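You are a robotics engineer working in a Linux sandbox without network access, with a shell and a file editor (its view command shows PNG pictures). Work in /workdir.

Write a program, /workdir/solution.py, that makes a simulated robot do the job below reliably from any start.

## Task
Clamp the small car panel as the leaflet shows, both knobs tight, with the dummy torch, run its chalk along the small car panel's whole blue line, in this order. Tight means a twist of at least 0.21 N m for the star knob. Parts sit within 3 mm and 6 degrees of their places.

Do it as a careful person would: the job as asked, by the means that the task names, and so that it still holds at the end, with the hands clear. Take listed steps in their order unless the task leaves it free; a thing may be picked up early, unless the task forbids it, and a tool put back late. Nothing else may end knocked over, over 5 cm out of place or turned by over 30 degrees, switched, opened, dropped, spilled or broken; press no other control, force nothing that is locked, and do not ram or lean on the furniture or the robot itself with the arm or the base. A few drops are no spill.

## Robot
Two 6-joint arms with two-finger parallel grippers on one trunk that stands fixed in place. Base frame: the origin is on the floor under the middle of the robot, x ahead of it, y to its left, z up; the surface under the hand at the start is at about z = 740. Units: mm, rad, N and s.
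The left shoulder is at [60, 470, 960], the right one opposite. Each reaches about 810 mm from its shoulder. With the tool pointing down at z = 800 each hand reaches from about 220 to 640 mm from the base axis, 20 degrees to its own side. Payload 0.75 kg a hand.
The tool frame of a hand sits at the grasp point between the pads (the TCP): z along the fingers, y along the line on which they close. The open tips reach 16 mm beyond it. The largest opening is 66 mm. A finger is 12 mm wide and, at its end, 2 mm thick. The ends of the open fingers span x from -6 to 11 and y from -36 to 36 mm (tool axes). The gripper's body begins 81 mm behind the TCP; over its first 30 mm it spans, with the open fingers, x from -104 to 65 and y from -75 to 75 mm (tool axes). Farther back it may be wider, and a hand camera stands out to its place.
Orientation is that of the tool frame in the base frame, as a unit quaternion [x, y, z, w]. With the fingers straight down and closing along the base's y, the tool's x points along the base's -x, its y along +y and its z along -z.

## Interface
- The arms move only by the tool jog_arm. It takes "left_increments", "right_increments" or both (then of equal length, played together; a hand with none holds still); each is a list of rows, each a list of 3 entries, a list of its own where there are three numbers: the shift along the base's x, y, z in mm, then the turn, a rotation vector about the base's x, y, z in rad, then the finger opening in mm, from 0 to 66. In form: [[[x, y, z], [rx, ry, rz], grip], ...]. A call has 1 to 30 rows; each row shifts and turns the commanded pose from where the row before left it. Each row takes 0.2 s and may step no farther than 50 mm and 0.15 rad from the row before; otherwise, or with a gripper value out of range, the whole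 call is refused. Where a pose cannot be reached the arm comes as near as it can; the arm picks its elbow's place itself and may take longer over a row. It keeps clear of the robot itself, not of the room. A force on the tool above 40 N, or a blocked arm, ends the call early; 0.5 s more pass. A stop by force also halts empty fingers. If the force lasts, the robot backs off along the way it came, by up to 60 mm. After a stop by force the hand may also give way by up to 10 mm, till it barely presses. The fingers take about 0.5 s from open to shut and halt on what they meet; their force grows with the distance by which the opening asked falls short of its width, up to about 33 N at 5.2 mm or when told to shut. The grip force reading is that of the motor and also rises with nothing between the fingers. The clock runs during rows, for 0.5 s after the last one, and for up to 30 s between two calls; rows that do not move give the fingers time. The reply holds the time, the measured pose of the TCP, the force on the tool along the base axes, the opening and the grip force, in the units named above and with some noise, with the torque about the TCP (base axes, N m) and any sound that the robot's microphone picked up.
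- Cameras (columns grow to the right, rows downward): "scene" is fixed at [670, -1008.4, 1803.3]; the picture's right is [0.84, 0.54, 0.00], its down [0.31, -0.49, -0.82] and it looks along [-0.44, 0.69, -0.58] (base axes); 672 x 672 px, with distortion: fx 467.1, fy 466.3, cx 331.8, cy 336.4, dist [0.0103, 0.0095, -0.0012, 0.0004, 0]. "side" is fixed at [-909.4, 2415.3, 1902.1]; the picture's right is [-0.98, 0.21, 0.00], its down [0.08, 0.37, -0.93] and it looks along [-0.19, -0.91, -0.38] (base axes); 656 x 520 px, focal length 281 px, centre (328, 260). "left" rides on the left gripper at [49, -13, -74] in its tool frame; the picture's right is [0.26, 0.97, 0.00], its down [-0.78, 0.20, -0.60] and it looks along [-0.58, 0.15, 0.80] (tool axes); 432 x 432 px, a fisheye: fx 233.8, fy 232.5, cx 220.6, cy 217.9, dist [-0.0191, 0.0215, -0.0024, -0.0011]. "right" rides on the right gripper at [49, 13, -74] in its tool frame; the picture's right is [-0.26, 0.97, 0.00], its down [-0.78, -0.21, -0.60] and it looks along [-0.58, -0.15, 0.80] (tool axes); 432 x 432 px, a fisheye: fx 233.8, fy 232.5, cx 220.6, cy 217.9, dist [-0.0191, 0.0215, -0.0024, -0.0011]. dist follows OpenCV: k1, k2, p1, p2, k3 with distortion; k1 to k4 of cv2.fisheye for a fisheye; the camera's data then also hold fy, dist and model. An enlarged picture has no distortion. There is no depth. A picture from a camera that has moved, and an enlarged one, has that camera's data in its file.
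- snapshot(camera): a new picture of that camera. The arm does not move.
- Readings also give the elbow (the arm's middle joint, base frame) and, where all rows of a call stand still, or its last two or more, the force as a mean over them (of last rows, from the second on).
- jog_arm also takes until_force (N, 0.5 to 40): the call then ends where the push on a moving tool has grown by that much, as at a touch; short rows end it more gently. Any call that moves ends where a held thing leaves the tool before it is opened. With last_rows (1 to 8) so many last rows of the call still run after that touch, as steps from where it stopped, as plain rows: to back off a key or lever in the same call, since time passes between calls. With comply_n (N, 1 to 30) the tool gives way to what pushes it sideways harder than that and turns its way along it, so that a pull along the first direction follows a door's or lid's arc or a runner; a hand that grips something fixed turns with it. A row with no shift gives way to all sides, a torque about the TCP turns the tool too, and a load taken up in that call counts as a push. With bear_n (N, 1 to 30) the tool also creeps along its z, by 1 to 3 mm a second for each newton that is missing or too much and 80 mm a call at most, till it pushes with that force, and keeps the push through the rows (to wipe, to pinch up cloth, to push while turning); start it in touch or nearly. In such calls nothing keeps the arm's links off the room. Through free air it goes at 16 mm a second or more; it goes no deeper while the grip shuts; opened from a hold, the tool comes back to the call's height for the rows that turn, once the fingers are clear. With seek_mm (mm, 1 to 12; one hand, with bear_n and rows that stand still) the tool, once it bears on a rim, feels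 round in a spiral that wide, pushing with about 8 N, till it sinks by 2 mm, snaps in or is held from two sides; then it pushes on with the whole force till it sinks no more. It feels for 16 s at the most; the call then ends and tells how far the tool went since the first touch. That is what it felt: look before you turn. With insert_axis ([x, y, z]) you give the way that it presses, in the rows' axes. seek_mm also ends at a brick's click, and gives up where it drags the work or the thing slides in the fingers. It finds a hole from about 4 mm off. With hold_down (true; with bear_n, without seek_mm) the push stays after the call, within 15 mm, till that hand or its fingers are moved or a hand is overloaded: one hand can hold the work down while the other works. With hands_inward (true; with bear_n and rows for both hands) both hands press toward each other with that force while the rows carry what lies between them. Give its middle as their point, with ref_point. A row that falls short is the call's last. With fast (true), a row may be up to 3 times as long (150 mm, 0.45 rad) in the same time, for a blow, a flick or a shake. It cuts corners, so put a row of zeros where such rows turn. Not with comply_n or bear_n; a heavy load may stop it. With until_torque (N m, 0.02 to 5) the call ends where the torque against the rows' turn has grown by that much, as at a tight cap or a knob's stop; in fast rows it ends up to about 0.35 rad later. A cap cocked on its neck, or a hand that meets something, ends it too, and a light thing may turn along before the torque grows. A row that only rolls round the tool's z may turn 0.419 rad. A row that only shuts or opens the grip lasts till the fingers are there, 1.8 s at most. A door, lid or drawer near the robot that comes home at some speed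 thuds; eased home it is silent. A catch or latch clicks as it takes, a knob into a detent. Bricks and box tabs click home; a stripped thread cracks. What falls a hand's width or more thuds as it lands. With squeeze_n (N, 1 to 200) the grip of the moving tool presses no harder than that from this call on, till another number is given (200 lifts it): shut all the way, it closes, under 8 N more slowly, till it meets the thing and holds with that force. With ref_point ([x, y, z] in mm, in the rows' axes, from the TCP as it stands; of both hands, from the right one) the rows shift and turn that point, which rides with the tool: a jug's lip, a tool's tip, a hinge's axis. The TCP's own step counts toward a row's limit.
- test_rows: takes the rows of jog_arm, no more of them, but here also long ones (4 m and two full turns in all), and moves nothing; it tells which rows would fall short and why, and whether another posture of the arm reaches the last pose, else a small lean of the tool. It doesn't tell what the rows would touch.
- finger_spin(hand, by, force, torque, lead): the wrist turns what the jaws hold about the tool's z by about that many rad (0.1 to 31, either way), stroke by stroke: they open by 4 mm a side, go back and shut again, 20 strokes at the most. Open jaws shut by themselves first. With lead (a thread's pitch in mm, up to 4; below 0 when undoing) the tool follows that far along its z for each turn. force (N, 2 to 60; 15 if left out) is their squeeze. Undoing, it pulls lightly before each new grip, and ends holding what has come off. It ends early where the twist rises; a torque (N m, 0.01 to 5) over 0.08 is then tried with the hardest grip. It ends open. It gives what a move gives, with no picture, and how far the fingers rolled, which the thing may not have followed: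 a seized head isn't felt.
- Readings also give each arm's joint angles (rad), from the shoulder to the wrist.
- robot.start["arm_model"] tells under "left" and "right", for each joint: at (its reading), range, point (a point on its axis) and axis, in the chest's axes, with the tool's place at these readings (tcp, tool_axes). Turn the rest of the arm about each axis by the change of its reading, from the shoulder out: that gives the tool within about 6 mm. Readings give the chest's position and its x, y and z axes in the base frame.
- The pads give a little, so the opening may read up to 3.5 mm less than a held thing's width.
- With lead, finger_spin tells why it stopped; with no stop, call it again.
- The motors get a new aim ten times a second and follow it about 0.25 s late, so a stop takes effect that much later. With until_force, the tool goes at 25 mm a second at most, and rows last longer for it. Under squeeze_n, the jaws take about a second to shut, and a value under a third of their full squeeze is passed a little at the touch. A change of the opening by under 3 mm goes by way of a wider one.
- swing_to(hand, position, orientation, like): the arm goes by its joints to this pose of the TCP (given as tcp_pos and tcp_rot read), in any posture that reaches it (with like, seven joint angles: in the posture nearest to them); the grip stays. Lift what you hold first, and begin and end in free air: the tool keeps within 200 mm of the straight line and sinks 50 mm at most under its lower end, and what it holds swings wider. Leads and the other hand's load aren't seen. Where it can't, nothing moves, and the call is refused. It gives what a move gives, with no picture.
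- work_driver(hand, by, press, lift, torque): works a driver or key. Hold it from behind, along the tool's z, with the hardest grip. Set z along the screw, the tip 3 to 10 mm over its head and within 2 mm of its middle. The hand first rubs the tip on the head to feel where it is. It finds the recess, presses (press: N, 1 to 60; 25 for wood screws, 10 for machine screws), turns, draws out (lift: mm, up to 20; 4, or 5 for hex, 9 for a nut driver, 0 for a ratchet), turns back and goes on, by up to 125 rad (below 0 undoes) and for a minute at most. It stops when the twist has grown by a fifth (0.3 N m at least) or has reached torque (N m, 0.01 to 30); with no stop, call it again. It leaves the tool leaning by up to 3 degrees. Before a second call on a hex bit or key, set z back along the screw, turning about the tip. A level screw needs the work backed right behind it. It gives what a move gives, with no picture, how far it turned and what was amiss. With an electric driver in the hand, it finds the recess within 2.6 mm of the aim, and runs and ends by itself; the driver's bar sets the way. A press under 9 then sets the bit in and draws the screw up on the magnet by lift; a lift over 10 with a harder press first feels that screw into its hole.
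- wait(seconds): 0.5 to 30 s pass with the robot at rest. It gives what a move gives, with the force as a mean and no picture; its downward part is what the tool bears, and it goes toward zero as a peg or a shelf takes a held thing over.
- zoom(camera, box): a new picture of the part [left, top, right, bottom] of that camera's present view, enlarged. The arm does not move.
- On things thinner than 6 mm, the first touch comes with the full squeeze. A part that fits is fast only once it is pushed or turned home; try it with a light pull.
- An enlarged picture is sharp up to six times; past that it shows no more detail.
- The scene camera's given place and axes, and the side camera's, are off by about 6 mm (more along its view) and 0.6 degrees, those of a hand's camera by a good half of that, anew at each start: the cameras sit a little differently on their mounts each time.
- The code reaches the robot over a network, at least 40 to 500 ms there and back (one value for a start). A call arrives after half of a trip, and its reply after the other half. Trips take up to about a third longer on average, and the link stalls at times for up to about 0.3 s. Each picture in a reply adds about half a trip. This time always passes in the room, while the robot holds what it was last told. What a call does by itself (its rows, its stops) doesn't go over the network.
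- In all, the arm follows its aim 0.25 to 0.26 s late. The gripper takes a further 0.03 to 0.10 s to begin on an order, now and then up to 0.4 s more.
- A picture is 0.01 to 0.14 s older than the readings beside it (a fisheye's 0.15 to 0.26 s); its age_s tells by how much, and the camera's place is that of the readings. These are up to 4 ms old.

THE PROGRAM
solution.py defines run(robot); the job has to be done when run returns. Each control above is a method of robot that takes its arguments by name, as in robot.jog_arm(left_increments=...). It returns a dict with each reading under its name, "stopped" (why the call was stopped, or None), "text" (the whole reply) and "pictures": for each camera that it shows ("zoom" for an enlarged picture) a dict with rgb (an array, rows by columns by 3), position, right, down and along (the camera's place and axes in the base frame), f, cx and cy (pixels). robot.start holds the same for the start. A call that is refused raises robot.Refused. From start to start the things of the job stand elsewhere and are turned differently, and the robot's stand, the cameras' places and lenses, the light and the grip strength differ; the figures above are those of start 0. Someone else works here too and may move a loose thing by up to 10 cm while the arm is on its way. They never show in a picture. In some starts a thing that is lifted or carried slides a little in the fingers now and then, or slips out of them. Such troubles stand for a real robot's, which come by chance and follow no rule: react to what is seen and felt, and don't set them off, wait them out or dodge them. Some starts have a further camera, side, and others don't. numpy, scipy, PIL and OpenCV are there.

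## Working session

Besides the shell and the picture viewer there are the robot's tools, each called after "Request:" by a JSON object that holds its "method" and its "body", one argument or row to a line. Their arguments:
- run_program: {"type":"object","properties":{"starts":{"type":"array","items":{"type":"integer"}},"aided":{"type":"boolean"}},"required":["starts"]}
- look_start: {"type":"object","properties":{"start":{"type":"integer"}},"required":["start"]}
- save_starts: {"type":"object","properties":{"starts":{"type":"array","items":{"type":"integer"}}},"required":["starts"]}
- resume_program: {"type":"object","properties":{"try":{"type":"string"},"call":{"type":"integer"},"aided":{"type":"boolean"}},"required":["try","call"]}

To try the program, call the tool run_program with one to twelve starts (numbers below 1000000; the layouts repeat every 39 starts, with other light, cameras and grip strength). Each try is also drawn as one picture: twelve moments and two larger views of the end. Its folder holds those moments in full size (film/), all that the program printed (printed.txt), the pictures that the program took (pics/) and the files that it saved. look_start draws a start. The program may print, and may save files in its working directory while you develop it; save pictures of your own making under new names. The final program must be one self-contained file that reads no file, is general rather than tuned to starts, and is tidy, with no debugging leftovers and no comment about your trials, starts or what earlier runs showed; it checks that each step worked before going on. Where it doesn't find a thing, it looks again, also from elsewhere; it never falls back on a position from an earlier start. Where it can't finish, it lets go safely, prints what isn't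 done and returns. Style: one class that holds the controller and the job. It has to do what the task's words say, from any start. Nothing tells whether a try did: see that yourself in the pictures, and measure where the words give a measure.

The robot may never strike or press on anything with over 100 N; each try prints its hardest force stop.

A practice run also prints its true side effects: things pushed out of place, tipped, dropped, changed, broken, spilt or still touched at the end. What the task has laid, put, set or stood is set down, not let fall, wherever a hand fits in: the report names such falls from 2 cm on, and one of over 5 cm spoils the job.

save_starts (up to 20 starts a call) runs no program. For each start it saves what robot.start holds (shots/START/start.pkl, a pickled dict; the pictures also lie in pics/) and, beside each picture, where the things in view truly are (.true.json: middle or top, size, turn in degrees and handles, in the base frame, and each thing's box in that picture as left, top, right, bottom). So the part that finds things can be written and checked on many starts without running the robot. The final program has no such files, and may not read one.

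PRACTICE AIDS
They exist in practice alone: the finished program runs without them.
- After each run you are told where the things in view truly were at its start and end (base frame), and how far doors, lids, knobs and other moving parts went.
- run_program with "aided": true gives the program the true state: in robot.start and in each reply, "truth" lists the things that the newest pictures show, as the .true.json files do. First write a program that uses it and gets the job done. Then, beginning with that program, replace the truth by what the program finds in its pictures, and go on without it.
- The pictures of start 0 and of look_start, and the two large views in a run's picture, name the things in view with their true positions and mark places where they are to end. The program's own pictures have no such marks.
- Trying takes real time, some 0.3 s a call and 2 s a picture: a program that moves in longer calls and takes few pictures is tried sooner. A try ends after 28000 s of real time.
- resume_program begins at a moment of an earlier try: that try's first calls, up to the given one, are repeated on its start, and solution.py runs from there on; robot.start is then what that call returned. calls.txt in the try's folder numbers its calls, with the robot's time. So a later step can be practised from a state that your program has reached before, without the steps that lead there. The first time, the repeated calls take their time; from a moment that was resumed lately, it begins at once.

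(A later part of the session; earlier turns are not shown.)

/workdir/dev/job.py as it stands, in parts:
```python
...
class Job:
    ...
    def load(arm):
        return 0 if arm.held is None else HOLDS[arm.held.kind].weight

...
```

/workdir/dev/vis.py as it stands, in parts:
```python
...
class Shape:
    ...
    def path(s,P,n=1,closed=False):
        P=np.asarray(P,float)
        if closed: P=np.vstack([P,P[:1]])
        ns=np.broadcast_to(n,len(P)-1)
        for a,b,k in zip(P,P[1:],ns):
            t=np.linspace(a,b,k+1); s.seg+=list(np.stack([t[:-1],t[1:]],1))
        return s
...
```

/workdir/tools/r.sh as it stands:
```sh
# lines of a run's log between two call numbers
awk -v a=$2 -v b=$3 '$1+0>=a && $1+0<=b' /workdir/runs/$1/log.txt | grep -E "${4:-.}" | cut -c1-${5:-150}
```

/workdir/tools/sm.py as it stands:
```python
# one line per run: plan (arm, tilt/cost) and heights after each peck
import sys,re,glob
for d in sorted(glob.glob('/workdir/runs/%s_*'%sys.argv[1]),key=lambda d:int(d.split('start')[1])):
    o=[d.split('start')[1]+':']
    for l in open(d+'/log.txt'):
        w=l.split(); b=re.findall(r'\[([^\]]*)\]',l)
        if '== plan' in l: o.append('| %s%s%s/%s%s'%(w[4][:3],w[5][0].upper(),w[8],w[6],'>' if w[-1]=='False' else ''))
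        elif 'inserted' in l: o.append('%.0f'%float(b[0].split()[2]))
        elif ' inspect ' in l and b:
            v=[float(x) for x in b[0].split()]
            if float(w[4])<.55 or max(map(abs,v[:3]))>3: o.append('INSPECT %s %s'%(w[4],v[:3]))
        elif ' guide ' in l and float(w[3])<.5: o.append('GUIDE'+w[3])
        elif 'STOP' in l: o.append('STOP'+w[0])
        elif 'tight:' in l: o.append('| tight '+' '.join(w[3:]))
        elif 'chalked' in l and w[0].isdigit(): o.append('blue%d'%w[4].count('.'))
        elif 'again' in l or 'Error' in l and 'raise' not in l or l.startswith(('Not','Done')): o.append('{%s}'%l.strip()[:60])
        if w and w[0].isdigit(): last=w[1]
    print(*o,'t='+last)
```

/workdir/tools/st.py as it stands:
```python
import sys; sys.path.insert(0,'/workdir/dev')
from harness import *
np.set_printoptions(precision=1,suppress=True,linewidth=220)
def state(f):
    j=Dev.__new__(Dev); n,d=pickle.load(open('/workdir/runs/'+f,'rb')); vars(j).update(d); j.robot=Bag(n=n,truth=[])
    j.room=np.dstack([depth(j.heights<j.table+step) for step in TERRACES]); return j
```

View /workdir/tmp/a.png

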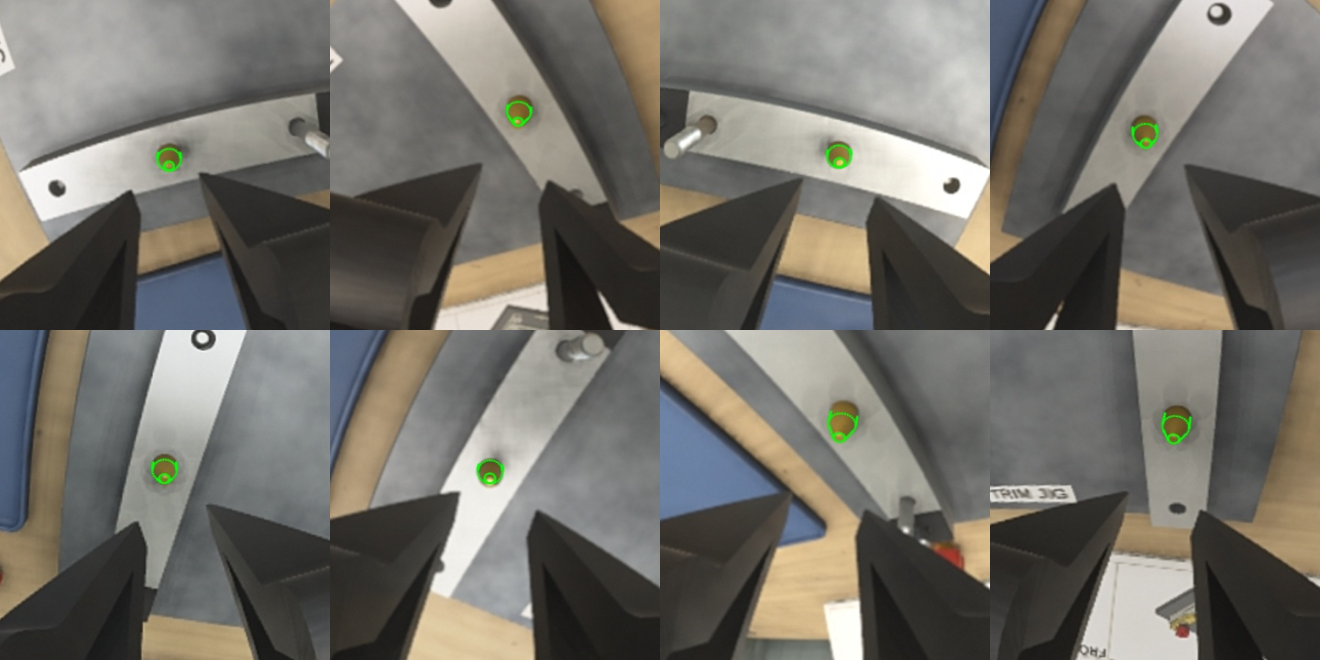

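```bash
cd /workdir && grep -h "== plan" runs/02*/log.txt | awk '{print $5,$10}' | sort | uniq -c; for s in 15 1; do grep -n -B4 -A6 "STOP" runs/029_start$s/log.txt | grep -v "hover\|route\|turned\|shut\|more\|torque" | cut -c1-170 | head -30; done; python3 tools/sm.py 029
```

```text
      1 chalk hand
      1 chalk tilt
     15 collar 0.0
     11 knob 0.0
      6 panel 0.0
      1 panel 0.1
      1 pin -0.1
     21 pin 0.0
      1 pin 0.1
      1 rail -0.15
     30 rail 0.0
      1 rail 0.15
     16 strap 0.0
209-253 357   lower [ 1.5 -0.3  0.3] [-0.2 -0.2] [-5.7  0.3  1.3]
210-254 358 gripped 51.8 [-0.4 -0.1  0.8  0.4  0.7  0.1]
211-256 360 held panel 0.76 [ 0.1  2.  -2.8  4.5 -0.1  0.1] w 51.8
213:   [257] STOP jog_arm stopped in row 19 (left hand): the held thing left the tool; the commanded pose is now the measured one
214-the panel left the fingers; trying again
216-259 368 search panel ([617.0, 231.0], 0, 0.75)
217-259 368 == plan panel left 2.7 tilt 41 0.1 [617.4 230.6 750.6] [511.4 -51.6 775.2] True
219-261 373 locate panel 0.67 [-0.5 -6.6 -2.2  1.2  0.3  0. ]
--
363-422 585   lower [ 0.2 -0.7  1.1] [ 0.5 -0.2] [-3.3  0.6  2. ]
364-423 586 gripped 20.4 [ 0.9 -2.3  1.1  0.2  0.2 -0.3]
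365-425 588 held collar 0.74 [-0.   1.2  0.2  0.3  0.   0. ] w 20.4
367:   [426] STOP jog_arm stopped in row 9 (right hand): the held thing left the tool; the commanded pose is now the measured one
368-the collar left the fingers; trying again
370-428 594 search collar ([305.0, -170.0], 0, 0.84)
371-428 594 == plan collar right 2.1 tilt -7 0.0 [ 296.4 -242.6  737.7] [ 565.1 -158.4  789.2] True
373-431 598 locate collar 0.67 [-0.5 -2.1 -1.   0.7  3.2  0. ]
--
621-762 1162 MARK tight1 real 1999 cpu 41
622-762 1162 stroke plan left 6.4 60 tilt 40
--
703:   [956] STOP jog_arm stopped in row 4 (left hand): the held thing left the tool; the commanded pose is now the measured one
706-Traceback (most recent call last):
707-  File "/workdir/dev/harness.py", line 51, in steps
708-    for name,f in todo: f(); j.mark(name)
709-                        ~^^
1: | raiL7/0.1 39 39 9 2 | raiL7/3.2> | raiR48/0.5 61 0 | pinL28/2.7 {the pin is not where it was; trying again} | pinL48/7.2> | pinL0/1.0 {the pin is not where it was; trying again} | pinL28/2.8 20 4 4 4 4 4 5 5 5 5 5 5 {RuntimeError: insert} t=445
3: | raiL14/0.1 -1 | raiL-21/4.5> | raiR42/0.7 1 | pinL0/1.1 1 | pinR14/1.7 0 | panL35/0.2 14 0 | strR28/0.6 0 | strR7/3.0> | strL28/0.1 -1 | colR21/2.1 -0 | colR0/3.3> | colL28/0.1 -2 | knoL21/0.0 8 8 0 | knoR28/0.1 9 1 STOP[733] STOP[739] STOP[744] STOP[749] STOP[750] STOP[755] STOP[760] STOP[761] STOP[771] STOP[772] STOP[777] {LookupError: the fingers missed the knob} t=1305
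4: | raiL14/0.0 38 29 1 | raiL7/2.7> | raiR28/0.1 8 8 9 9 9 10 9 10 10 11 16 17 {RuntimeError: insert} t=406
5: | raiL35/0.9 -0 | raiL-28/3.9> | raiR14/0.0 0 | pinR7/1.3 0 INSPECT 0.43 [-1.7, -0.4, 1.4] | pinL55/7.9> | pinL21/2.2 16 20 20 19 21 20 20 21 20 19 20 19 {RuntimeError: insert} t=596
7: | raiL14/0.1 GUIDE0.48 37 -1 | raiL7/2.8> | raiR28/0.1 58 58 0 | pinL0/1.0 -1 | pinL35/3.4 19 0 | panL28/0.1 GUIDE0.44 -1 | strR-35/1.6 0 | strR7/2.7> | strL21/0.0 -1 | colR28/2.4 -0 | colL-7/4.0 20 -1 | knoR35/0.2 8 9 -0 | knoR55/19.9> | knoL21/0.0 8 8 8 10 -1 STOP[752] STOP[758] STOP[763] STOP[768] STOP[769] STOP[774] STOP[775] STOP[967] STOP[973] {LookupError: the fingers missed the knob} t=1680
8: | raiL-28/1.3 -1 | raiL14/5.6> | raiR48/3.1 GUIDE0.41 30 2 | pinL28/2.7 1 | pinL21/8.1> | pinR55/5.5 18 21 20 21 19 20 20 18 18 20 20 19 {RuntimeError: insert} t=505
15: | raiL35/0.2 {the rail is not where it was; trying again} | raiL35/0.5 -1 | raiR0/0.5 28 -1 | pinR0/1.0 1 | pinL21/2.1 -4 INSPECT 0.37 [-0.4, 0.6, -2.5] | panL48/1.3 STOP[257] {the panel left the fingers; trying again} | panL41/2.7 1 | strR14/0.4 -1 | strR-7/3.4> | strL42/0.5 -1 | colR14/0.1 STOP[426] {the collar left the fingers; trying again} | colR-7/2.1 -1 | colR0/5.1> | colL35/2.8 GUIDE0.47 22 -0 | knoR21/0.0 10 -1 | knoR28/2.8> | knoL35/0.2 GUIDE0.47 -1 STOP[751] STOP[757] STOP[950] STOP[956] {LookupError: the fingers missed the knob} t=1532
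17: | raiL14/0.0 1 | raiL-34/4.5 61 58 58 58 58 58 58 58 58 58 58 58 {RuntimeError: insert} t=364
```

```bash
cd /workdir && for f in $(grep -l "== plan rail.* -\?0.15 " runs/02*/log.txt); do echo $f; grep -A40 "== plan rail.* -\?0.15 " $f | grep "plan\|gripped\|held\|inserted" | head -7 | cut -c1-140; done;  for f in $(grep -l "== plan pin.* -\?0.1 \[" runs/02*/log.txt); do echo $f; grep -A40 "== plan pin.* -\?0.1 \[" $f | grep "plan\|gripped\|held\|inserted" | head -7 | cut -c1-140; done; grep -A40 "== plan panel.* -\?0.1 \[" runs/029_start15/log.txt | grep "plan\|gripped\|held\|inserted" | head -7 | cut -c1-140
```

```text
runs/029_start17/log.txt
105 169 == plan rail left 4.5 tilt -34 -0.15 [432.1 500.7 742.4] [608.9  79.9 756.3] True
117 185 gripped 29.4 [ 0.9 -0.6  1.4 -0.2 -0.2 -0.1]
119 187 held rail 0.85 [ 0.  -1.2  2.5 -7.7  0.6 -0.3] w 29.4
122 193 held rail 0.86 [ 0.1  0.1 -0.1 -0.  -0.7 -0.1] w 29.4
133 209 held rail 0.86 [ 0.1 -0.  -0.1  0.2 -0.2 -0. ] w 29.4
133 209 inserted rail [-3.2  1.1 60.6] [ 0.2 -0.6  0.1] entry 57.8
143 222 held rail 0.85 [ 0.   0.  -0.1  0.1 -0.   0. ] w 29.4
runs/029_start8/log.txt
132 195 == plan rail right 3.1 tilt 48 0.15 [435.3  62.3 739.7] [622.9 -22.4 755.4] True
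144 213 gripped 29.6 [ 0.8  1.  -0.2 -0.5 -0.3  0.1]
146 214 held rail 0.64 [-1.1  0.7  2.4 -0.5  8.1 -0.2] w 29.6
150 223 held rail 0.69 [-0.3 -0.1 -0.4  0.1  0.2 -0.2] w 29.6
165 238 held rail 0.67 [-1.2  0.5 -3.   0.6  4.8  0.7] w 29.6
165 238 inserted rail [-0.4 -0.  29.6] [ 4.4 -0.6  0.8] entry 57.8
runs/029_start1/log.txt
220 292 == plan pin left 7.2 tilt 48 -0.1 [663.4  42.5 740.3] [476. 342. 745.] False
236 314 gripped 8.7 [-1.8 -1.8  0.   0.7  2.5 -0. ]
238 316 held pin 0.72 [-1.3 -1.3  2.5 -5.3  2.5  0.3] w 8.7
240 321 held pin 0.69 [ 0.1 -0.  -0.1 -2.  -0.3 -0. ] w 8.7
248 330 == plan pin left 1.0 tilt 0 0.0 [477.3 343.1 746.5] [480.7 196.2 755. ] True
258 342 == plan pin left 2.8 tilt 28 0.0 [696.5 301.  739.7] [480.7 196.2 755. ] True
runs/029_start5/log.txt
206 327 == plan pin left 7.9 tilt 55 0.1 [770.2 247.2 739.6] [336.  90. 740.] False
221 352 gripped 9.0 [ 0.3  0.9  1.2 -0.2 -0.8  0. ]
223 354 held pin 0.77 [ 3.9  0.9  0.4  3.4 -6.2  0. ] w 9.0
226 363 held pin 0.78 [ 0.7  0.5 -0.5  1.6 -2.6 -0. ] w 9.0
235 376 == plan pin left 2.2 tilt 21 0.0 [336.9  87.1 739.5] [520.2  40.3 755.5] True
250 395 gripped 8.9 [-1.6 -1.7  0.5  0.1 -2.2  0.1]
252 397 held pin 0.68 [ 1.2  1.9 -2.1  1.7 -0.3  0. ] w 8.9
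259 368 == plan panel left 2.7 tilt 41 0.1 [617.4 230.6 750.6] [511.4 -51.6 775.2] True
274 387 gripped 51.6 [ 0.8 -2.9  1.7  0.9 -0.4  0.6]
276 389 held panel 0.79 [ 5.1  9.5 -4.8  7.1 -5.9  1.2] w 51.6
278 395 held panel 0.28 [ 3.7  0.2 -2.4  4.6 -5.3  2.3] w 51.7
295 417 held panel 0.73 [-1.5 -1.  -3.1  0.4  0.8 -1.2] w 51.2
295 417 inserted panel [ 1.  -2.2  0.7] [-0.6  0.5 -0.4] entry 16
299 422 == plan strap right 0.4 tilt 14 0.0 [ 651.6 -327.8  738.6] [ 563.5 -158.2  777.2] True
```

```bash
cd /workdir/tools && cat > mv.py <<'E'
# when did things jump, by the truth in a run's pickles
from st import *
for d in sys.argv[1:]:
    last={}
    for f in sorted(glob.glob(f'/workdir/runs/{d}/dbg/*.pkl')):
        D=pickle.load(open(f,'rb'))
        for t in D['truth']:
            if 'tray' in t['name'] or 'leaf' in t['name'] or 'torch' in t['name'] or 'jig' in t['name']:
                k=t['name']; c=np.array(t['centre'])
                if k in last and norm(c-last[k])>3: print(d,os.path.basename(f),k,last[k],c,t.get('yaw'))
                last[k]=c
E
python3 mv.py 029_start15 029_start1 029_start3 029_start7 029_start8 029_start5 029_start4 029_start17; cd ..; sh tools/r.sh 029_start15 61 75 "plan|locate|search"; sh tools/r.sh 029_start1 209 262 "plan|locate|search"; ls runs/029_start15; python3 -c "
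import json;print(sorted({t['name'] for t in json.load(open('/workdir/shots/0/pics/000_scene.true.json'))['things']}))" 2>&1 | tail -1
```

```text
029_start15 0065_locate.pkl jig rail [300.  32. 751.] [451. 327. 756.] 24.0
029_start15 0065_locate.pkl jig strap [ 562. -474.  746.] [ 647. -334.  746.] -92.0
029_start15 0069_locate.pkl jig rail [451. 327. 756.] [300.  32. 751.] -175.0
029_start15 0069_locate.pkl jig rail [300.  32. 751.] [451. 327. 756.] 24.0
029_start15 0069_locate.pkl jig strap [ 647. -334.  746.] [ 562. -474.  746.] 86.0
029_start15 0069_locate.pkl jig strap [ 562. -474.  746.] [ 647. -334.  746.] -92.0
029_start15 0074_locate.pkl jig rail [451. 327. 756.] [300.  32. 751.] -175.0
029_start15 0074_locate.pkl jig rail [300.  32. 751.] [451. 327. 756.] 24.0
029_start15 0074_locate.pkl jig strap [ 647. -334.  746.] [ 562. -474.  746.] 86.0
029_start15 0074_locate.pkl jig strap [ 562. -474.  746.] [ 647. -334.  746.] -92.0
029_start15 0076_locate.pkl jig rail [451. 327. 756.] [300.  32. 751.] -175.0
029_start15 0076_locate.pkl jig rail [300.  32. 751.] [451. 327. 756.] 24.0
029_start15 0076_locate.pkl jig strap [ 647. -334.  746.] [ 562. -474.  746.] 86.0
029_start15 0076_locate.pkl jig strap [ 562. -474.  746.] [ 647. -334.  746.] -92.0
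029_start15 0084_held.pkl jig rail [451. 327. 756.] [300.  32. 751.] -175.0
029_start15 0084_held.pkl jig rail [300.  32. 751.] [456. 323. 776.] 24.0
029_start15 0084_held.pkl jig strap [ 647. -334.  746.] [ 562. -474.  746.] 86.0
029_start15 0084_held.pkl jig strap [ 562. -474.  746.] [ 647. -334.  746.] -92.0
029_start15 0087_held.pkl jig rail [456. 323. 776.] [300.  32. 751.] -175.0
029_start15 0087_held.pkl jig rail [300.  32. 751.] [575.  68. 842.] -95.0
029_start15 0087_held.pkl jig strap [ 647. -334.  746.] [ 562. -474.  746.] 86.0
029_start15 0087_held.pkl jig strap [ 562. -474.  746.] [ 647. -334.  746.] -92.0
029_start15 0087_seat.pkl jig rail [575.  68. 842.] [300.  32. 751.] -175.0
029_start15 0087_seat.pkl jig rail [300.  32. 751.] [575.  68. 842.] -95.0
029_start15 0087_seat.pkl jig strap [ 647. -334.  746.] [ 562. -474.  746.] 86.0
029_start15 0087_seat.pkl jig strap [ 562. -474.  746.] [ 647. -334.  746.] -92.0
029_start15 0111_held.pkl jig rail [575.  68. 842.] [300.  32. 751.] -175.0
029_start15 0111_held.pkl jig rail [300.  32. 751.] [534.  44. 766.] -95.0
029_start15 0111_held.pkl jig strap [ 647. -334.  746.] [ 562. -474.  746.] 86.0
029_start15 0111_held.pkl jig strap [ 562. -474.  746.] [ 647. -334.  746.] -92.0
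029_start15 0114_part.pkl jig rail [534.  44. 766.] [300.  32. 751.] -175.0
029_start15 0114_part.pkl jig rail [300.  32. 751.] [534.  44. 766.] -95.0
029_start15 0114_part.pkl jig strap [ 647. -334.  746.] [ 562. -474.  746.] 86.0
029_start15 0114_part.pkl jig strap [ 562. -474.  746.] [ 647. -334.  746.] -92.0
029_start15 0119_locate.pkl jig rail [534.  44. 766.] [300.  32. 751.] -175.0
029_start15 0119_locate.pkl jig rail [300.  32. 751.] [534.  44. 766.] -95.0
029_start15 0119_locate.pkl jig strap [ 647. -334.  746.] [ 562. -474.  746.] 86.0
029_start15 0119_locate.pkl jig strap [ 562. -474.  746.] [ 647. -334.  746.] -92.0
029_start15 0125_locate.pkl jig rail [534.  44. 766.] [300.  32. 751.] -175.0
029_start15 0125_locate.pkl jig rail [300.  32. 751.] [534.  44. 766.] -95.0
029_start15 0125_locate.pkl jig strap [ 647. -334.  746.] [ 562. -474.  746.] 86.0
029_start15 0125_locate.pkl jig strap [ 562. -474.  746.] [ 647. -334.  746.] -92.0
029_start15 0132_held.pkl jig rail [534.  44. 766.] [301.  35. 774.] -175.0
029_start15 0132_held.pkl jig rail [301.  35. 774.] [534.  44. 766.] -95.0
029_start15 0132_held.pkl jig strap [ 647. -334.  746.] [ 562. -474.  746.] 86.0
029_start15 0132_held.pkl jig strap [ 562. -474.  746.] [ 647. -334.  746.] -92.0
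029_start15 0134_held.pkl jig rail [534.  44. 766.] [ 504. -134.  845.] -96.0
029_start15 0134_held.pkl jig rail [ 504. -134.  845.] [534.  44. 766.] -95.0
029_start15 0134_held.pkl jig strap [ 647. -334.  746.] [ 562. -474.  746.] 86.0
029_start15 0134_held.pkl jig strap [ 562. -474.  746.] [ 647. -334.  746.] -92.0
029_start15 0134_seat.pkl jig rail [534.  44. 766.] [ 504. -134.  845.] -96.0
029_start15 0134_seat.pkl jig rail [ 504. -134.  845.] [534.  44. 766.] -95.0
029_start15 0134_seat.pkl jig strap [ 647. -334.  746.] [ 562. -474.  746.] 86.0
029_start15 0134_seat.pkl jig strap [ 562. -474.  746.] [ 647. -334.  746.] -92.0
029_start15 0151_held.pkl jig rail [534.  44. 766.] [ 516. -159.  791.] -95.0
029_start15 0151_held.pkl jig rail [ 516. -159.  791.] [534.  44. 766.] -95.0
029_start15 0151_held.pkl jig strap [ 647. -334.  746.] [ 562. -474.  746.] 86.0
029_start15 0151_held.pkl jig strap [ 562. -474.  746.] [ 647. -334.  746.] -92.0
029_start15 0163_held.pkl jig rail [534.  44. 766.] [ 516. -159.  766.] -95.0
029_start15 0163_held.pkl jig rail [ 516. -159.  766.] [534.  44. 766.] -95.0
029_start15 0163_held.pkl jig strap [ 647. -334.  746.] [ 562. -474.  746.] 86.0
029_start15 0163_held.pkl jig strap [ 562. -474.  746.] [ 647. -334.  746.] -92.0
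029_start15 0166_part.pkl jig rail [534.  44. 766.] [ 516. -159.  766.] -95.0
029_start15 0166_part.pkl jig rail [ 516. -159.  766.] [534.  44. 766.] -95.0
029_start15 0166_part.pkl jig strap [ 647. -334.  746.] [ 562. -474.  746.] 86.0
029_start15 0166_part.pkl jig strap [ 562. -474.  746.] [ 647. -334.  746.] -92.0
029_start15 0170_locate.pkl jig rail [534.  44. 766.] [ 516. -159.  766.] -95.0
029_start15 0170_locate.pkl jig rail [ 516. -159.  766.] [534.  44. 766.] -95.0
029_start15 0170_locate.pkl jig strap [ 647. -334.  746.] [ 562. -474.  746.] 86.0
029_start15 0170_locate.pkl jig strap [ 562. -474.  746.] [ 647. -334.  746.] -92.0
029_start15 0171_locate.pkl jig rail [534.  44. 766.] [ 516. -159.  766.] -95.0
029_start15 0171_locate.pkl jig rail [ 516. -159.  766.] [534.  44. 766.] -95.0
029_start15 0171_locate.pkl jig strap [ 647. -334.  746.] [ 562. -474.  746.] 86.0
029_start15 0171_locate.pkl jig strap [ 562. -474.  746.] [ 647. -334.  746.] -92.0
029_start15 0175_locate.pkl jig rail [534.  44. 766.] [ 516. -159.  766.] -95.0
029_start15 0175_locate.pkl jig rail [ 516. -159.  766.] [534.  44. 766.] -95.0
029_start15 0175_locate.pkl jig strap [ 647. -334.  746.] [ 562. -474.  746.] 86.0
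029_start15 0175_locate.pkl jig strap [ 562. -474.  746.] [ 647. -334.  746.] -92.0
029_start15 0176_locate.pkl jig rail [534.  44. 766.] [ 516. -159.  766.] -95.0
029_start15 0176_locate.pkl jig rail [ 516. -159.  766.] [534.  44. 766.] -95.0
029_start15 0176_locate.pkl jig strap [ 647. -334.  746.] [ 562. -474.  746.] 86.0
029_start15 0176_locate.pkl jig strap [ 562. -474.  746.] [ 647. -334.  746.] -92.0
029_start15 0184_held.pkl jig rail [534.  44. 766.] [ 516. -159.  766.] -95.0
029_start15 0184_held.pkl jig rail [ 516. -159.  766.] [534.  44. 766.] -95.0
029_start15 0184_held.pkl jig strap [ 647. -334.  746.] [ 562. -474.  746.] 86.0
029_start15 0184_held.pkl jig strap [ 562. -474.  746.] [ 647. -334.  746.] -92.0
029_start15 0186_held.pkl jig rail [534.  44. 766.] [ 516. -159.  766.] -95.0
029_start15 0186_held.pkl jig rail [ 516. -159.  766.] [534.  44. 766.] -95.0
029_start15 0186_held.pkl jig strap [ 647. -334.  746.] [ 562. -474.  746.] 86.0
029_start15 0186_held.pkl jig strap [ 562. -474.  746.] [ 647. -334.  746.] -92.0
029_start15 0186_seat.pkl jig rail [534.  44. 766.] [ 516. -159.  766.] -95.0
029_start15 0186_seat.pkl jig rail [ 516. -159.  766.] [534.  44. 766.] -95.0
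029_start15 0186_seat.pkl jig strap [ 647. -334.  746.] [ 562. -474.  746.] 86.0
029_start15 0186_seat.pkl jig strap [ 562. -474.  746.] [ 647. -334.  746.] -92.0
029_start15 0199_held.pkl jig rail [534.  44. 766.] [ 516. -159.  766.] -95.0
029_start15 0199_held.pkl jig rail [ 516. -159.  766.] [534.  44. 766.] -95.0
029_start15 0199_held.pkl jig strap [ 647. -334.  746.] [ 562. -474.  746.] 86.0
029_start15 0199_held.pkl jig strap [ 562. -474.  746.] [ 647. -334.  746.] -92.0
029_start15 0202_part.pkl jig rail [534.  44. 766.] [ 515. -159.  766.] -95.0
029_start15 0202_part.pkl jig rail [ 515. -159.  766.] [534.  44. 766.] -95.0
029_start15 0202_part.pkl jig strap [ 647. -334.  746.] [ 562. -474.  746.] 86.0
029_start15 0202_part.pkl jig strap [ 562. -474.  746.] [ 647. -334.  746.] -92.0
029_start15 0207_locate.pkl jig rail [534.  44. 766.] [ 515. -159.  766.] -95.0
029_start15 0207_locate.pkl jig rail [ 515. -159.  766.] [534.  44. 766.] -95.0
029_start15 0207_locate.pkl jig strap [ 647. -334.  746.] [ 562. -474.  746.] 86.0
029_start15 0207_locate.pkl jig strap [ 562. -474.  746.] [ 647. -334.  746.] -92.0
029_start15 0208_locate.pkl jig rail [534.  44. 766.] [ 515. -159.  766.] -95.0
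029_start15 0208_locate.pkl jig rail [ 515. -159.  766.] [534.  44. 766.] -95.0
029_start15 0208_locate.pkl jig strap [ 647. -334.  746.] [ 562. -474.  746.] 86.0
029_start15 0208_locate.pkl jig strap [ 562. -474.  746.] [ 647. -334.  746.] -92.0
029_start15 0212_locate.pkl jig rail [534.  44. 766.] [ 515. -159.  766.] -95.0
029_start15 0212_locate.pkl jig rail [ 515. -159.  766.] [534.  44. 766.] -95.0
029_start15 0212_locate.pkl jig strap [ 647. -334.  746.] [ 562. -474.  746.] 86.0
029_start15 0212_locate.pkl jig strap [ 562. -474.  746.] [ 647. -334.  746.] -92.0
029_start15 0213_locate.pkl jig rail [534.  44. 766.] [ 515. -159.  766.] -95.0
029_start15 0213_locate.pkl jig rail [ 515. -159.  766.] [534.  44. 766.] -95.0
029_start15 0213_locate.pkl jig strap [ 647. -334.  746.] [ 562. -474.  746.] 86.0
029_start15 0213_locate.pkl jig strap [ 562. -474.  746.] [ 647. -334.  746.] -92.0
029_start15 0221_held.pkl jig rail [534.  44. 766.] [ 515. -159.  766.] -95.0
029_start15 0221_held.pkl jig rail [ 515. -159.  766.] [534.  44. 766.] -95.0
029_start15 0221_held.pkl jig strap [ 647. -334.  746.] [ 562. -474.  746.] 86.0
029_start15 0221_held.pkl jig strap [ 562. -474.  746.] [ 647. -334.  746.] -92.0
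029_start15 0223_held.pkl jig rail [534.  44. 766.] [ 515. -159.  766.] -95.0
029_start15 0223_held.pkl jig rail [ 515. -159.  766.] [534.  44. 766.] -95.0
029_start15 0223_held.pkl jig strap [ 647. -334.  746.] [ 562. -474.  746.] 86.0
029_start15 0223_held.pkl jig strap [ 562. -474.  746.] [ 647. -334.  746.] -92.0
029_start15 0223_seat.pkl jig rail [534.  44. 766.] [ 515. -159.  766.] -95.0
029_start15 0223_seat.pkl jig rail [ 515. -159.  766.] [534.  44. 766.] -95.0
029_start15 0223_seat.pkl jig strap [ 647. -334.  746.] [ 562. -474.  746.] 86.0
029_start15 0223_seat.pkl jig strap [ 562. -474.  746.] [ 647. -334.  746.] -92.0
029_start15 0236_held.pkl jig rail [534.  44. 766.] [ 515. -159.  766.] -95.0
029_start15 0236_held.pkl jig rail [ 515. -159.  766.] [534.  44. 766.] -95.0
029_start15 0236_held.pkl jig strap [ 647. -334.  746.] [ 562. -474.  746.] 86.0
029_start15 0236_held.pkl jig strap [ 562. -474.  746.] [ 647. -334.  746.] -92.0
029_start15 0239_part.pkl jig rail [534.  44. 766.] [ 515. -159.  766.] -95.0
029_start15 0239_part.pkl jig rail [ 515. -159.  766.] [535.  44. 766.] -95.0
029_start15 0239_part.pkl jig strap [ 647. -334.  746.] [ 562. -474.  746.] 86.0
029_start15 0239_part.pkl jig strap [ 562. -474.  746.] [ 647. -334.  746.] -92.0
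029_start15 0242_locate.pkl jig rail [535.  44. 766.] [ 515. -159.  766.] -95.0
029_start15 0242_locate.pkl jig rail [ 515. -159.  766.] [535.  44. 766.] -95.0
029_start15 0242_locate.pkl jig strap [ 647. -334.  746.] [ 562. -474.  746.] 86.0
029_start15 0242_locate.pkl jig strap [ 562. -474.  746.] [ 647. -334.  746.] -92.0
029_start15 0246_locate.pkl jig rail [535.  44. 766.] [ 515. -159.  766.] -95.0
029_start15 0246_locate.pkl jig rail [ 515. -159.  766.] [535.  44. 766.] -95.0
029_start15 0246_locate.pkl jig strap [ 647. -334.  746.] [ 562. -474.  746.] 86.0
029_start15 0246_locate.pkl jig strap [ 562. -474.  746.] [ 647. -334.  746.] -92.0
029_start15 0256_held.pkl jig rail [535.  44. 766.] [ 515. -159.  766.] -95.0
029_start15 0256_held.pkl jig rail [ 515. -159.  766.] [535.  44. 766.] -95.0
029_start15 0256_held.pkl jig strap [ 647. -334.  746.] [ 562. -474.  746.] 86.0
029_start15 0256_held.pkl jig strap [ 562. -474.  746.] [ 647. -334.  746.] -92.0
029_start15 0261_locate.pkl jig rail [535.  44. 766.] [ 515. -159.  766.] -95.0
029_start15 0261_locate.pkl jig rail [ 515. -159.  766.] [535.  44. 766.] -95.0
029_start15 0261_locate.pkl jig strap [ 647. -334.  746.] [ 562. -474.  746.] 86.0
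029_start15 0261_locate.pkl jig strap [ 562. -474.  746.] [ 647. -334.  746.] -92.0
029_start15 0261_locate.pkl blue panel tray [486. 287. 749.] [507. 236. 749.] -95.0
029_start15 0265_locate.pkl jig rail [535.  44. 766.] [ 515. -159.  766.] -95.0
029_start15 0265_locate.pkl jig rail [ 515. -159.  766.] [535.  44. 766.] -95.0
029_start15 0265_locate.pkl jig strap [ 647. -334.  746.] [ 562. -474.  746.] 86.0
029_start15 0265_locate.pkl jig strap [ 562. -474.  746.] [ 647. -334.  746.] -92.0
029_start15 0276_held.pkl jig rail [535.  44. 766.] [ 515. -159.  766.] -95.0
029_start15 0276_held.pkl jig rail [ 515. -159.  766.] [535.  44. 766.] -95.0
029_start15 0276_held.pkl jig strap [ 647. -334.  746.] [ 562. -474.  746.] 86.0
029_start15 0276_held.pkl jig strap [ 562. -474.  746.] [ 647. -334.  746.] -92.0
029_start15 0278_held.pkl jig rail [535.  44. 766.] [ 516. -160.  766.] -95.0
029_start15 0278_held.pkl jig rail [ 516. -160.  766.] [535.  44. 766.] -95.0
029_start15 0278_held.pkl jig strap [ 647. -334.  746.] [ 562. -474.  746.] 86.0
029_start15 0278_held.pkl jig strap [ 562. -474.  746.] [ 647. -334.  746.] -92.0
029_start15 0278_seat.pkl jig rail [535.  44. 766.] [ 516. -160.  766.] -95.0
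029_start15 0278_seat.pkl jig rail [ 516. -160.  766.] [535.  44. 766.] -95.0
029_start15 0278_seat.pkl jig strap [ 647. -334.  746.] [ 562. -474.  746.] 86.0
029_start15 0278_seat.pkl jig strap [ 562. -474.  746.] [ 647. -334.  746.] -92.0
029_start15 0295_held.pkl jig rail [535.  44. 766.] [ 515. -160.  766.] -95.0
029_start15 0295_held.pkl jig rail [ 515. -160.  766.] [534.  43. 766.] -95.0
029_start15 0295_held.pkl jig strap [ 647. -334.  746.] [ 562. -474.  746.] 86.0
029_start15 0295_held.pkl jig strap [ 562. -474.  746.] [ 647. -334.  746.] -92.0
029_start15 0298_part.pkl jig rail [534.  43. 766.] [ 515. -160.  766.] -95.0
029_start15 0298_part.pkl jig rail [ 515. -160.  766.] [534.  43. 766.] -95.0
029_start15 0298_part.pkl jig strap [ 647. -334.  746.] [ 562. -474.  746.] 86.0
029_start15 0298_part.pkl jig strap [ 562. -474.  746.] [ 647. -334.  746.] -92.0
029_start15 0303_locate.pkl jig rail [534.  43. 766.] [ 515. -160.  766.] -95.0
029_start15 0303_locate.pkl jig rail [ 515. -160.  766.] [534.  43. 766.] -95.0
029_start15 0303_locate.pkl jig strap [ 647. -334.  746.] [ 562. -474.  746.] 86.0
029_start15 0303_locate.pkl jig strap [ 562. -474.  746.] [ 647. -334.  746.] -92.0
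029_start15 0304_locate.pkl jig rail [534.  43. 766.] [ 515. -160.  766.] -95.0
029_start15 0304_locate.pkl jig rail [ 515. -160.  766.] [534.  43. 766.] -95.0
029_start15 0304_locate.pkl jig strap [ 647. -334.  746.] [ 562. -474.  746.] 86.0
029_start15 0304_locate.pkl jig strap [ 562. -474.  746.] [ 647. -334.  746.] -92.0
< truncated lines 188-2088 >
.... 756.] -99.0
029_start4 0077_held.pkl jig rail [436. 460. 756.] [449. 367. 775.] -89.0
029_start4 0077_held.pkl jig strap [ 397. -185.  751.] [ 307. -324.  746.] -10.0
029_start4 0077_held.pkl jig strap [ 307. -324.  746.] [ 397. -185.  751.] -117.0
029_start4 0079_held.pkl jig rail [449. 367. 775.] [436. 460. 756.] -99.0
029_start4 0079_held.pkl jig rail [436. 460. 756.] [552. 177. 833.] -91.0
029_start4 0079_held.pkl jig strap [ 397. -185.  751.] [ 307. -324.  746.] -10.0
029_start4 0079_held.pkl jig strap [ 307. -324.  746.] [ 397. -185.  751.] -117.0
029_start4 0079_seat.pkl jig rail [552. 177. 833.] [436. 460. 756.] -99.0
029_start4 0079_seat.pkl jig rail [436. 460. 756.] [552. 177. 833.] -91.0
029_start4 0079_seat.pkl jig strap [ 397. -185.  751.] [ 307. -324.  746.] -10.0
029_start4 0079_seat.pkl jig strap [ 307. -324.  746.] [ 397. -185.  751.] -117.0
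029_start4 0095_held.pkl jig rail [552. 177. 833.] [436. 460. 756.] -99.0
029_start4 0095_held.pkl jig rail [436. 460. 756.] [512. 154. 800.] -91.0
029_start4 0095_held.pkl jig strap [ 397. -185.  751.] [ 307. -324.  746.] -10.0
029_start4 0095_held.pkl jig strap [ 307. -324.  746.] [ 397. -185.  751.] -117.0
029_start4 0104_held.pkl jig rail [512. 154. 800.] [436. 460. 756.] -99.0
029_start4 0104_held.pkl jig rail [436. 460. 756.] [512. 153. 791.] -91.0
029_start4 0104_held.pkl jig strap [ 397. -185.  751.] [ 307. -324.  746.] -10.0
029_start4 0104_held.pkl jig strap [ 307. -324.  746.] [ 397. -185.  751.] -117.0
029_start4 0116_held.pkl jig rail [512. 153. 791.] [436. 460. 756.] -99.0
029_start4 0116_held.pkl jig rail [436. 460. 756.] [512. 154. 766.] -91.0
029_start4 0116_held.pkl jig strap [ 397. -185.  751.] [ 307. -324.  746.] -10.0
029_start4 0116_held.pkl jig strap [ 307. -324.  746.] [ 397. -185.  751.] -117.0
029_start4 0119_part.pkl jig rail [512. 154. 766.] [436. 460. 756.] -99.0
029_start4 0119_part.pkl jig rail [436. 460. 756.] [512. 154. 766.] -91.0
029_start4 0119_part.pkl jig strap [ 397. -185.  751.] [ 307. -324.  746.] -10.0
029_start4 0119_part.pkl jig strap [ 307. -324.  746.] [ 397. -185.  751.] -117.0
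029_start4 0122_locate.pkl jig rail [512. 154. 766.] [436. 460. 756.] -99.0
029_start4 0122_locate.pkl jig rail [436. 460. 756.] [512. 154. 766.] -91.0
029_start4 0122_locate.pkl jig strap [ 397. -185.  751.] [ 307. -324.  746.] -10.0
029_start4 0122_locate.pkl jig strap [ 307. -324.  746.] [ 397. -185.  751.] -117.0
029_start4 0126_locate.pkl jig rail [512. 154. 766.] [436. 460. 756.] -99.0
029_start4 0126_locate.pkl jig rail [436. 460. 756.] [512. 154. 766.] -91.0
029_start4 0126_locate.pkl jig strap [ 397. -185.  751.] [ 307. -324.  746.] -10.0
029_start4 0126_locate.pkl jig strap [ 307. -324.  746.] [ 397. -185.  751.] -117.0
029_start4 0133_held.pkl jig rail [512. 154. 766.] [438. 461. 776.] -99.0
029_start4 0133_held.pkl jig rail [438. 461. 776.] [512. 154. 766.] -91.0
029_start4 0133_held.pkl jig strap [ 397. -185.  751.] [ 307. -324.  746.] -10.0
029_start4 0133_held.pkl jig strap [ 307. -324.  746.] [ 397. -185.  751.] -117.0
029_start4 0135_held.pkl jig rail [512. 154. 766.] [347.  62. 774.] -20.0
029_start4 0135_held.pkl jig rail [347.  62. 774.] [512. 154. 766.] -91.0
029_start4 0135_held.pkl jig strap [ 397. -185.  751.] [ 307. -324.  746.] -10.0
029_start4 0135_held.pkl jig strap [ 307. -324.  746.] [ 397. -185.  751.] -117.0
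029_start4 0147_locate.pkl jig rail [512. 154. 766.] [346.  64. 751.] -20.0
029_start4 0147_locate.pkl jig rail [346.  64. 751.] [512. 154. 766.] -91.0
029_start4 0152_locate.pkl jig rail [512. 154. 766.] [346.  64. 751.] -20.0
029_start4 0152_locate.pkl jig rail [346.  64. 751.] [512. 154. 766.] -91.0
029_start4 0159_held.pkl jig rail [512. 154. 766.] [348.  65. 772.] -20.0
029_start4 0159_held.pkl jig rail [348.  65. 772.] [512. 154. 766.] -91.0
029_start4 0161_held.pkl jig rail [512. 154. 766.] [532. -96. 839.] -91.0
029_start4 0161_held.pkl jig rail [532. -96. 839.] [512. 154. 766.] -91.0
029_start4 0161_seat.pkl jig rail [512. 154. 766.] [532. -96. 839.] -91.0
029_start4 0161_seat.pkl jig rail [532. -96. 839.] [512. 154. 766.] -91.0
029_start4 0185_held.pkl jig rail [512. 154. 766.] [509. -50. 773.] -91.0
029_start4 0185_held.pkl jig rail [509. -50. 773.] [512. 154. 766.] -91.0
029_start4 0197_held.pkl jig rail [512. 154. 766.] [509. -50. 773.] -91.0
029_start4 0197_held.pkl jig rail [509. -50. 773.] [512. 154. 766.] -91.0
029_start4 0206_held.pkl jig rail [512. 154. 766.] [509. -50. 776.] -91.0
029_start4 0206_held.pkl jig rail [509. -50. 776.] [512. 154. 766.] -91.0
029_start4 0216_held.pkl jig rail [512. 154. 766.] [508. -50. 777.] -91.0
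029_start4 0216_held.pkl jig rail [508. -50. 777.] [512. 154. 766.] -91.0
029_start4 0221_held.pkl jig rail [512. 154. 766.] [509. -50. 775.] -91.0
029_start4 0221_held.pkl jig rail [509. -50. 775.] [512. 154. 766.] -91.0
029_start4 0230_held.pkl jig rail [512. 154. 766.] [508. -50. 777.] -92.0
029_start4 0230_held.pkl jig rail [508. -50. 777.] [512. 154. 766.] -91.0
029_start4 0236_held.pkl jig rail [512. 154. 766.] [508. -50. 776.] -91.0
029_start4 0236_held.pkl jig rail [508. -50. 776.] [512. 154. 766.] -91.0
029_start4 0241_held.pkl jig rail [512. 154. 766.] [509. -49. 777.] -92.0
029_start4 0241_held.pkl jig rail [509. -49. 777.] [512. 154. 766.] -91.0
029_start4 0246_held.pkl jig rail [512. 154. 766.] [508. -50. 777.] -91.0
029_start4 0246_held.pkl jig rail [508. -50. 777.] [512. 154. 766.] -91.0
029_start4 0256_held.pkl jig rail [512. 154. 766.] [508. -49. 778.] -92.0
029_start4 0256_held.pkl jig rail [508. -49. 778.] [512. 154. 766.] -91.0
029_start4 0262_held.pkl jig rail [512. 154. 766.] [509. -49. 781.] -92.0
029_start4 0262_held.pkl jig rail [509. -49. 781.] [512. 154. 766.] -91.0
029_start4 0270_held.pkl jig rail [512. 154. 766.] [509. -49. 781.] -92.0
029_start4 0270_held.pkl jig rail [509. -49. 781.] [512. 154. 766.] -91.0
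029_start17 0065_locate.pkl jig rail [429. 507. 756.] [383. 235. 751.] 87.0
029_start17 0065_locate.pkl jig strap [315.   0. 746.] [ 469. -161.  751.] 73.0
029_start17 0069_locate.pkl jig rail [383. 235. 751.] [429. 507. 756.] -96.0
029_start17 0069_locate.pkl jig rail [429. 507. 756.] [383. 235. 751.] 87.0
029_start17 0069_locate.pkl jig strap [ 469. -161.  751.] [315.   0. 746.] -174.0
029_start17 0069_locate.pkl jig strap [315.   0. 746.] [ 469. -161.  751.] 73.0
029_start17 0076_held.pkl jig rail [383. 235. 751.] [429. 507. 756.] -96.0
029_start17 0076_held.pkl jig rail [429. 507. 756.] [383. 236. 771.] 87.0
029_start17 0076_held.pkl jig strap [ 469. -161.  751.] [315.   0. 746.] -174.0
029_start17 0076_held.pkl jig strap [315.   0. 746.] [ 469. -161.  751.] 73.0
029_start17 0078_held.pkl jig rail [383. 236. 771.] [429. 507. 756.] -96.0
029_start17 0078_held.pkl jig rail [429. 507. 756.] [437.  74. 843.] 0.0
029_start17 0078_held.pkl jig strap [ 469. -161.  751.] [315.   0. 746.] -174.0
029_start17 0078_held.pkl jig strap [315.   0. 746.] [ 469. -161.  751.] 73.0
029_start17 0078_seat.pkl jig rail [437.  74. 843.] [429. 507. 756.] -96.0
029_start17 0078_seat.pkl jig rail [429. 507. 756.] [437.  74. 843.] 0.0
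029_start17 0078_seat.pkl jig strap [ 469. -161.  751.] [315.   0. 746.] -174.0
029_start17 0078_seat.pkl jig strap [315.   0. 746.] [ 469. -161.  751.] 73.0
029_start17 0101_held.pkl jig rail [437.  74. 843.] [429. 507. 756.] -96.0
029_start17 0101_held.pkl jig rail [429. 507. 756.] [409.  89. 766.] 0.0
029_start17 0101_held.pkl jig strap [ 469. -161.  751.] [315.   0. 746.] -174.0
029_start17 0101_held.pkl jig strap [315.   0. 746.] [ 469. -161.  751.] 73.0
029_start17 0104_part.pkl jig rail [409.  89. 766.] [429. 507. 756.] -96.0
029_start17 0104_part.pkl jig rail [429. 507. 756.] [409.  89. 766.] 0.0
029_start17 0104_part.pkl jig strap [ 469. -161.  751.] [315.   0. 746.] -174.0
029_start17 0104_part.pkl jig strap [315.   0. 746.] [ 469. -161.  751.] 73.0
029_start17 0107_locate.pkl jig rail [409.  89. 766.] [429. 507. 756.] -96.0
029_start17 0107_locate.pkl jig rail [429. 507. 756.] [409.  89. 766.] 0.0
029_start17 0107_locate.pkl jig strap [ 469. -161.  751.] [315.   0. 746.] -174.0
029_start17 0107_locate.pkl jig strap [315.   0. 746.] [ 469. -161.  751.] 73.0
029_start17 0111_locate.pkl jig rail [409.  89. 766.] [429. 507. 756.] -96.0
029_start17 0111_locate.pkl jig rail [429. 507. 756.] [409.  89. 766.] 0.0
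029_start17 0111_locate.pkl jig strap [ 469. -161.  751.] [315.   0. 746.] -174.0
029_start17 0111_locate.pkl jig strap [315.   0. 746.] [ 469. -161.  751.] 73.0
029_start17 0119_held.pkl jig rail [409.  89. 766.] [435. 509. 778.] -96.0
029_start17 0119_held.pkl jig rail [435. 509. 778.] [409.  89. 766.] 0.0
029_start17 0119_held.pkl jig strap [ 469. -161.  751.] [315.   0. 746.] -174.0
029_start17 0119_held.pkl jig strap [315.   0. 746.] [ 469. -161.  751.] 73.0
029_start17 0121_held.pkl jig rail [409.  89. 766.] [568. 112. 840.] -1.0
029_start17 0121_held.pkl jig rail [568. 112. 840.] [409.  89. 766.] 0.0
029_start17 0121_held.pkl jig strap [ 469. -161.  751.] [315.   0. 746.] -174.0
029_start17 0121_held.pkl jig strap [315.   0. 746.] [ 469. -161.  751.] 73.0
029_start17 0121_seat.pkl jig rail [409.  89. 766.] [568. 112. 840.] -1.0
029_start17 0121_seat.pkl jig rail [568. 112. 840.] [409.  89. 766.] 0.0
029_start17 0121_seat.pkl jig strap [ 469. -161.  751.] [315.   0. 746.] -174.0
029_start17 0121_seat.pkl jig strap [315.   0. 746.] [ 469. -161.  751.] 73.0
029_start17 0133_held.pkl jig rail [409.  89. 766.] [610.  88. 824.] -1.0
029_start17 0133_held.pkl jig rail [610.  88. 824.] [409.  89. 766.] 0.0
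029_start17 0133_held.pkl jig strap [ 469. -161.  751.] [315.   0. 746.] -174.0
029_start17 0133_held.pkl jig strap [315.   0. 746.] [ 469. -161.  751.] 73.0
029_start17 0143_held.pkl jig rail [409.  89. 766.] [606.  86. 824.] 0.0
029_start17 0143_held.pkl jig rail [606.  86. 824.] [409.  89. 766.] 0.0
029_start17 0143_held.pkl jig strap [ 469. -161.  751.] [315.   0. 746.] -174.0
029_start17 0143_held.pkl jig strap [315.   0. 746.] [ 469. -161.  751.] 73.0
029_start17 0154_held.pkl jig rail [409.  89. 766.] [609.  87. 824.] -1.0
029_start17 0154_held.pkl jig rail [609.  87. 824.] [409.  89. 766.] 0.0
029_start17 0154_held.pkl jig strap [ 469. -161.  751.] [315.   0. 746.] -174.0
029_start17 0154_held.pkl jig strap [315.   0. 746.] [ 469. -161.  751.] 73.0
029_start17 0165_held.pkl jig rail [409.  89. 766.] [609.  88. 824.] 0.0
029_start17 0165_held.pkl jig rail [609.  88. 824.] [409.  89. 766.] 0.0
029_start17 0165_held.pkl jig strap [ 469. -161.  751.] [315.   0. 746.] -174.0
029_start17 0165_held.pkl jig strap [315.   0. 746.] [ 469. -161.  751.] 73.0
029_start17 0176_held.pkl jig rail [409.  89. 766.] [612.  89. 824.] 0.0
029_start17 0176_held.pkl jig rail [612.  89. 824.] [409.  89. 766.] 0.0
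029_start17 0176_held.pkl jig strap [ 469. -161.  751.] [315.   0. 746.] -174.0
029_start17 0176_held.pkl jig strap [315.   0. 746.] [ 469. -161.  751.] 73.0
029_start17 0186_held.pkl jig rail [409.  89. 766.] [610.  87. 824.] -1.0
029_start17 0186_held.pkl jig rail [610.  87. 824.] [409.  89. 766.] 0.0
029_start17 0186_held.pkl jig strap [ 469. -161.  751.] [315.   0. 746.] -174.0
029_start17 0186_held.pkl jig strap [315.   0. 746.] [ 469. -161.  751.] 73.0
029_start17 0197_held.pkl jig rail [409.  89. 766.] [611.  89. 824.] -1.0
029_start17 0197_held.pkl jig rail [611.  89. 824.] [409.  89. 766.] 0.0
029_start17 0197_held.pkl jig strap [ 469. -161.  751.] [315.   0. 746.] -174.0
029_start17 0197_held.pkl jig strap [315.   0. 746.] [ 469. -161.  751.] 73.0
029_start17 0209_held.pkl jig rail [409.  89. 766.] [611.  87. 824.] -1.0
029_start17 0209_held.pkl jig rail [611.  87. 824.] [409.  89. 766.] 0.0
029_start17 0209_held.pkl jig strap [ 469. -161.  751.] [315.   0. 746.] -174.0
029_start17 0209_held.pkl jig strap [315.   0. 746.] [ 469. -161.  751.] 73.0
029_start17 0220_held.pkl jig rail [409.  89. 766.] [608.  86. 824.] -1.0
029_start17 0220_held.pkl jig rail [608.  86. 824.] [409.  89. 766.] 0.0
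029_start17 0220_held.pkl jig strap [ 469. -161.  751.] [315.   0. 746.] -174.0
029_start17 0220_held.pkl jig strap [315.   0. 746.] [ 469. -161.  751.] 73.0
029_start17 0231_held.pkl jig rail [409.  89. 766.] [609.  87. 824.] -1.0
029_start17 0231_held.pkl jig rail [609.  87. 824.] [409.  89. 766.] 0.0
029_start17 0231_held.pkl jig strap [ 469. -161.  751.] [315.   0. 746.] -174.0
029_start17 0231_held.pkl jig strap [315.   0. 746.] [ 469. -161.  751.] 73.0
029_start17 0242_held.pkl jig rail [409.  89. 766.] [609.  85. 824.] -1.0
029_start17 0242_held.pkl jig rail [609.  85. 824.] [409.  89. 766.] 0.0
029_start17 0242_held.pkl jig strap [ 469. -161.  751.] [315.   0. 746.] -174.0
029_start17 0242_held.pkl jig strap [315.   0. 746.] [ 469. -161.  751.] 73.0
029_start17 0252_held.pkl jig rail [409.  89. 766.] [609.  87. 824.] -1.0
029_start17 0252_held.pkl jig rail [609.  87. 824.] [409.  89. 766.] 0.0
029_start17 0252_held.pkl jig strap [ 469. -161.  751.] [315.   0. 746.] -174.0
029_start17 0252_held.pkl jig strap [315.   0. 746.] [ 469. -161.  751.] 73.0
61 111 == plan rail left 0.2 tilt 35 0.0 [359.9  11.  739.4] [533.8  48.9 755.2] True
65 120 locate rail 0.06 [-14.  -11.6   0.3  -0.3  -0.2  -3.8]
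67 124 search rail ([299.0, 35.0], 0, 0.88)
67 124 == plan rail left 0.5 tilt 35 0.0 [449.6 332.  743.7] [533.8  48.9 755.2] True
69 132 locate rail 0.9 [-1.4  0.5 -0.4 -0.5  0.4  0.2]
74 138 locate rail 0.84 [-0.8  0.5 -0.6 -0.2  0.3 -0.1]
209 275 == plan pin left 2.7 tilt 28 0.0 [694.1 301.4 740. ] [480.7 196.2 755. ] True
214 286 locate pin 0.63 [-1.2 -0.2  4.1 -0.4 -1.7 -0. ]
218 289 locate pin 0.37 [-0.9  0.4 -5.6  0.   2.2 -0. ]
220 292 search pin ([694.0, 300.0], 0, 0.7) ([665.0, 39.0], 0, 0.73) ([664.0, 41.0], 0, 0.72) ([681.0, 302.0], 1, 0.46)
220 292 == plan pin left 7.2 tilt 48 -0.1 [663.4  42.5 740.3] [476. 342. 745.] False
223 304 locate pin 0.67 [-0.7  0.9  3.  -0.4 -2.   0. ]
228 308 locate pin 0.53 [ 4.  -1.5 -3.2  0.6  3.   0. ]
231 309 locate pin 0.57 [-0.3  0.2  0.2  1.1  2.  -0. ]
248 330 == plan pin left 1.0 tilt 0 0.0 [477.3 343.1 746.5] [480.7 196.2 755. ] True
251 335 locate pin 0.57 [-0.5  1.9 -0.4 -0.7 -0.6 -0. ]
256 339 locate pin 0.41 [-0.2  0.4 -4.2 -0.7 -0.7 -0. ]
258 342 search pin ([696.0, 301.0], 0, 0.75) ([696.0, 301.0], 0, 0.76) ([477.0, 345.0], 0, 0.68) ([724.0, 296.0], 1, 0.7) ([704.0, 299.0], 1, 0.65)
258 342 == plan pin left 2.8 tilt 28 0.0 [696.5 301.  739.7] [480.7 196.2 755. ] True
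261 348 locate pin 0.62 [-3.4  0.1  4.  -0.2 -1.5  0. ]
calls.txt
dbg
film
film.png
log.txt
mark_collar1.pkl
mark_collar2.pkl
mark_error.pkl
mark_knob1.pkl
mark_knob2.pkl
mark_panel1.pkl
mark_pin1.pkl
mark_pin2.pkl
mark_rail1.pkl
mark_rail2.pkl
mark_strap1.pkl
mark_strap2.pkl
mark_survey.pkl
mark_tight1.pkl
pics
printed.txt
solution.py
['blue clamp tray', 'blue panel tray', 'dummy torch', 'jig rail', 'jig strap', 'locating pin', 'small car panel', 'star knob', 'thrust collar', 'trim jig']
```

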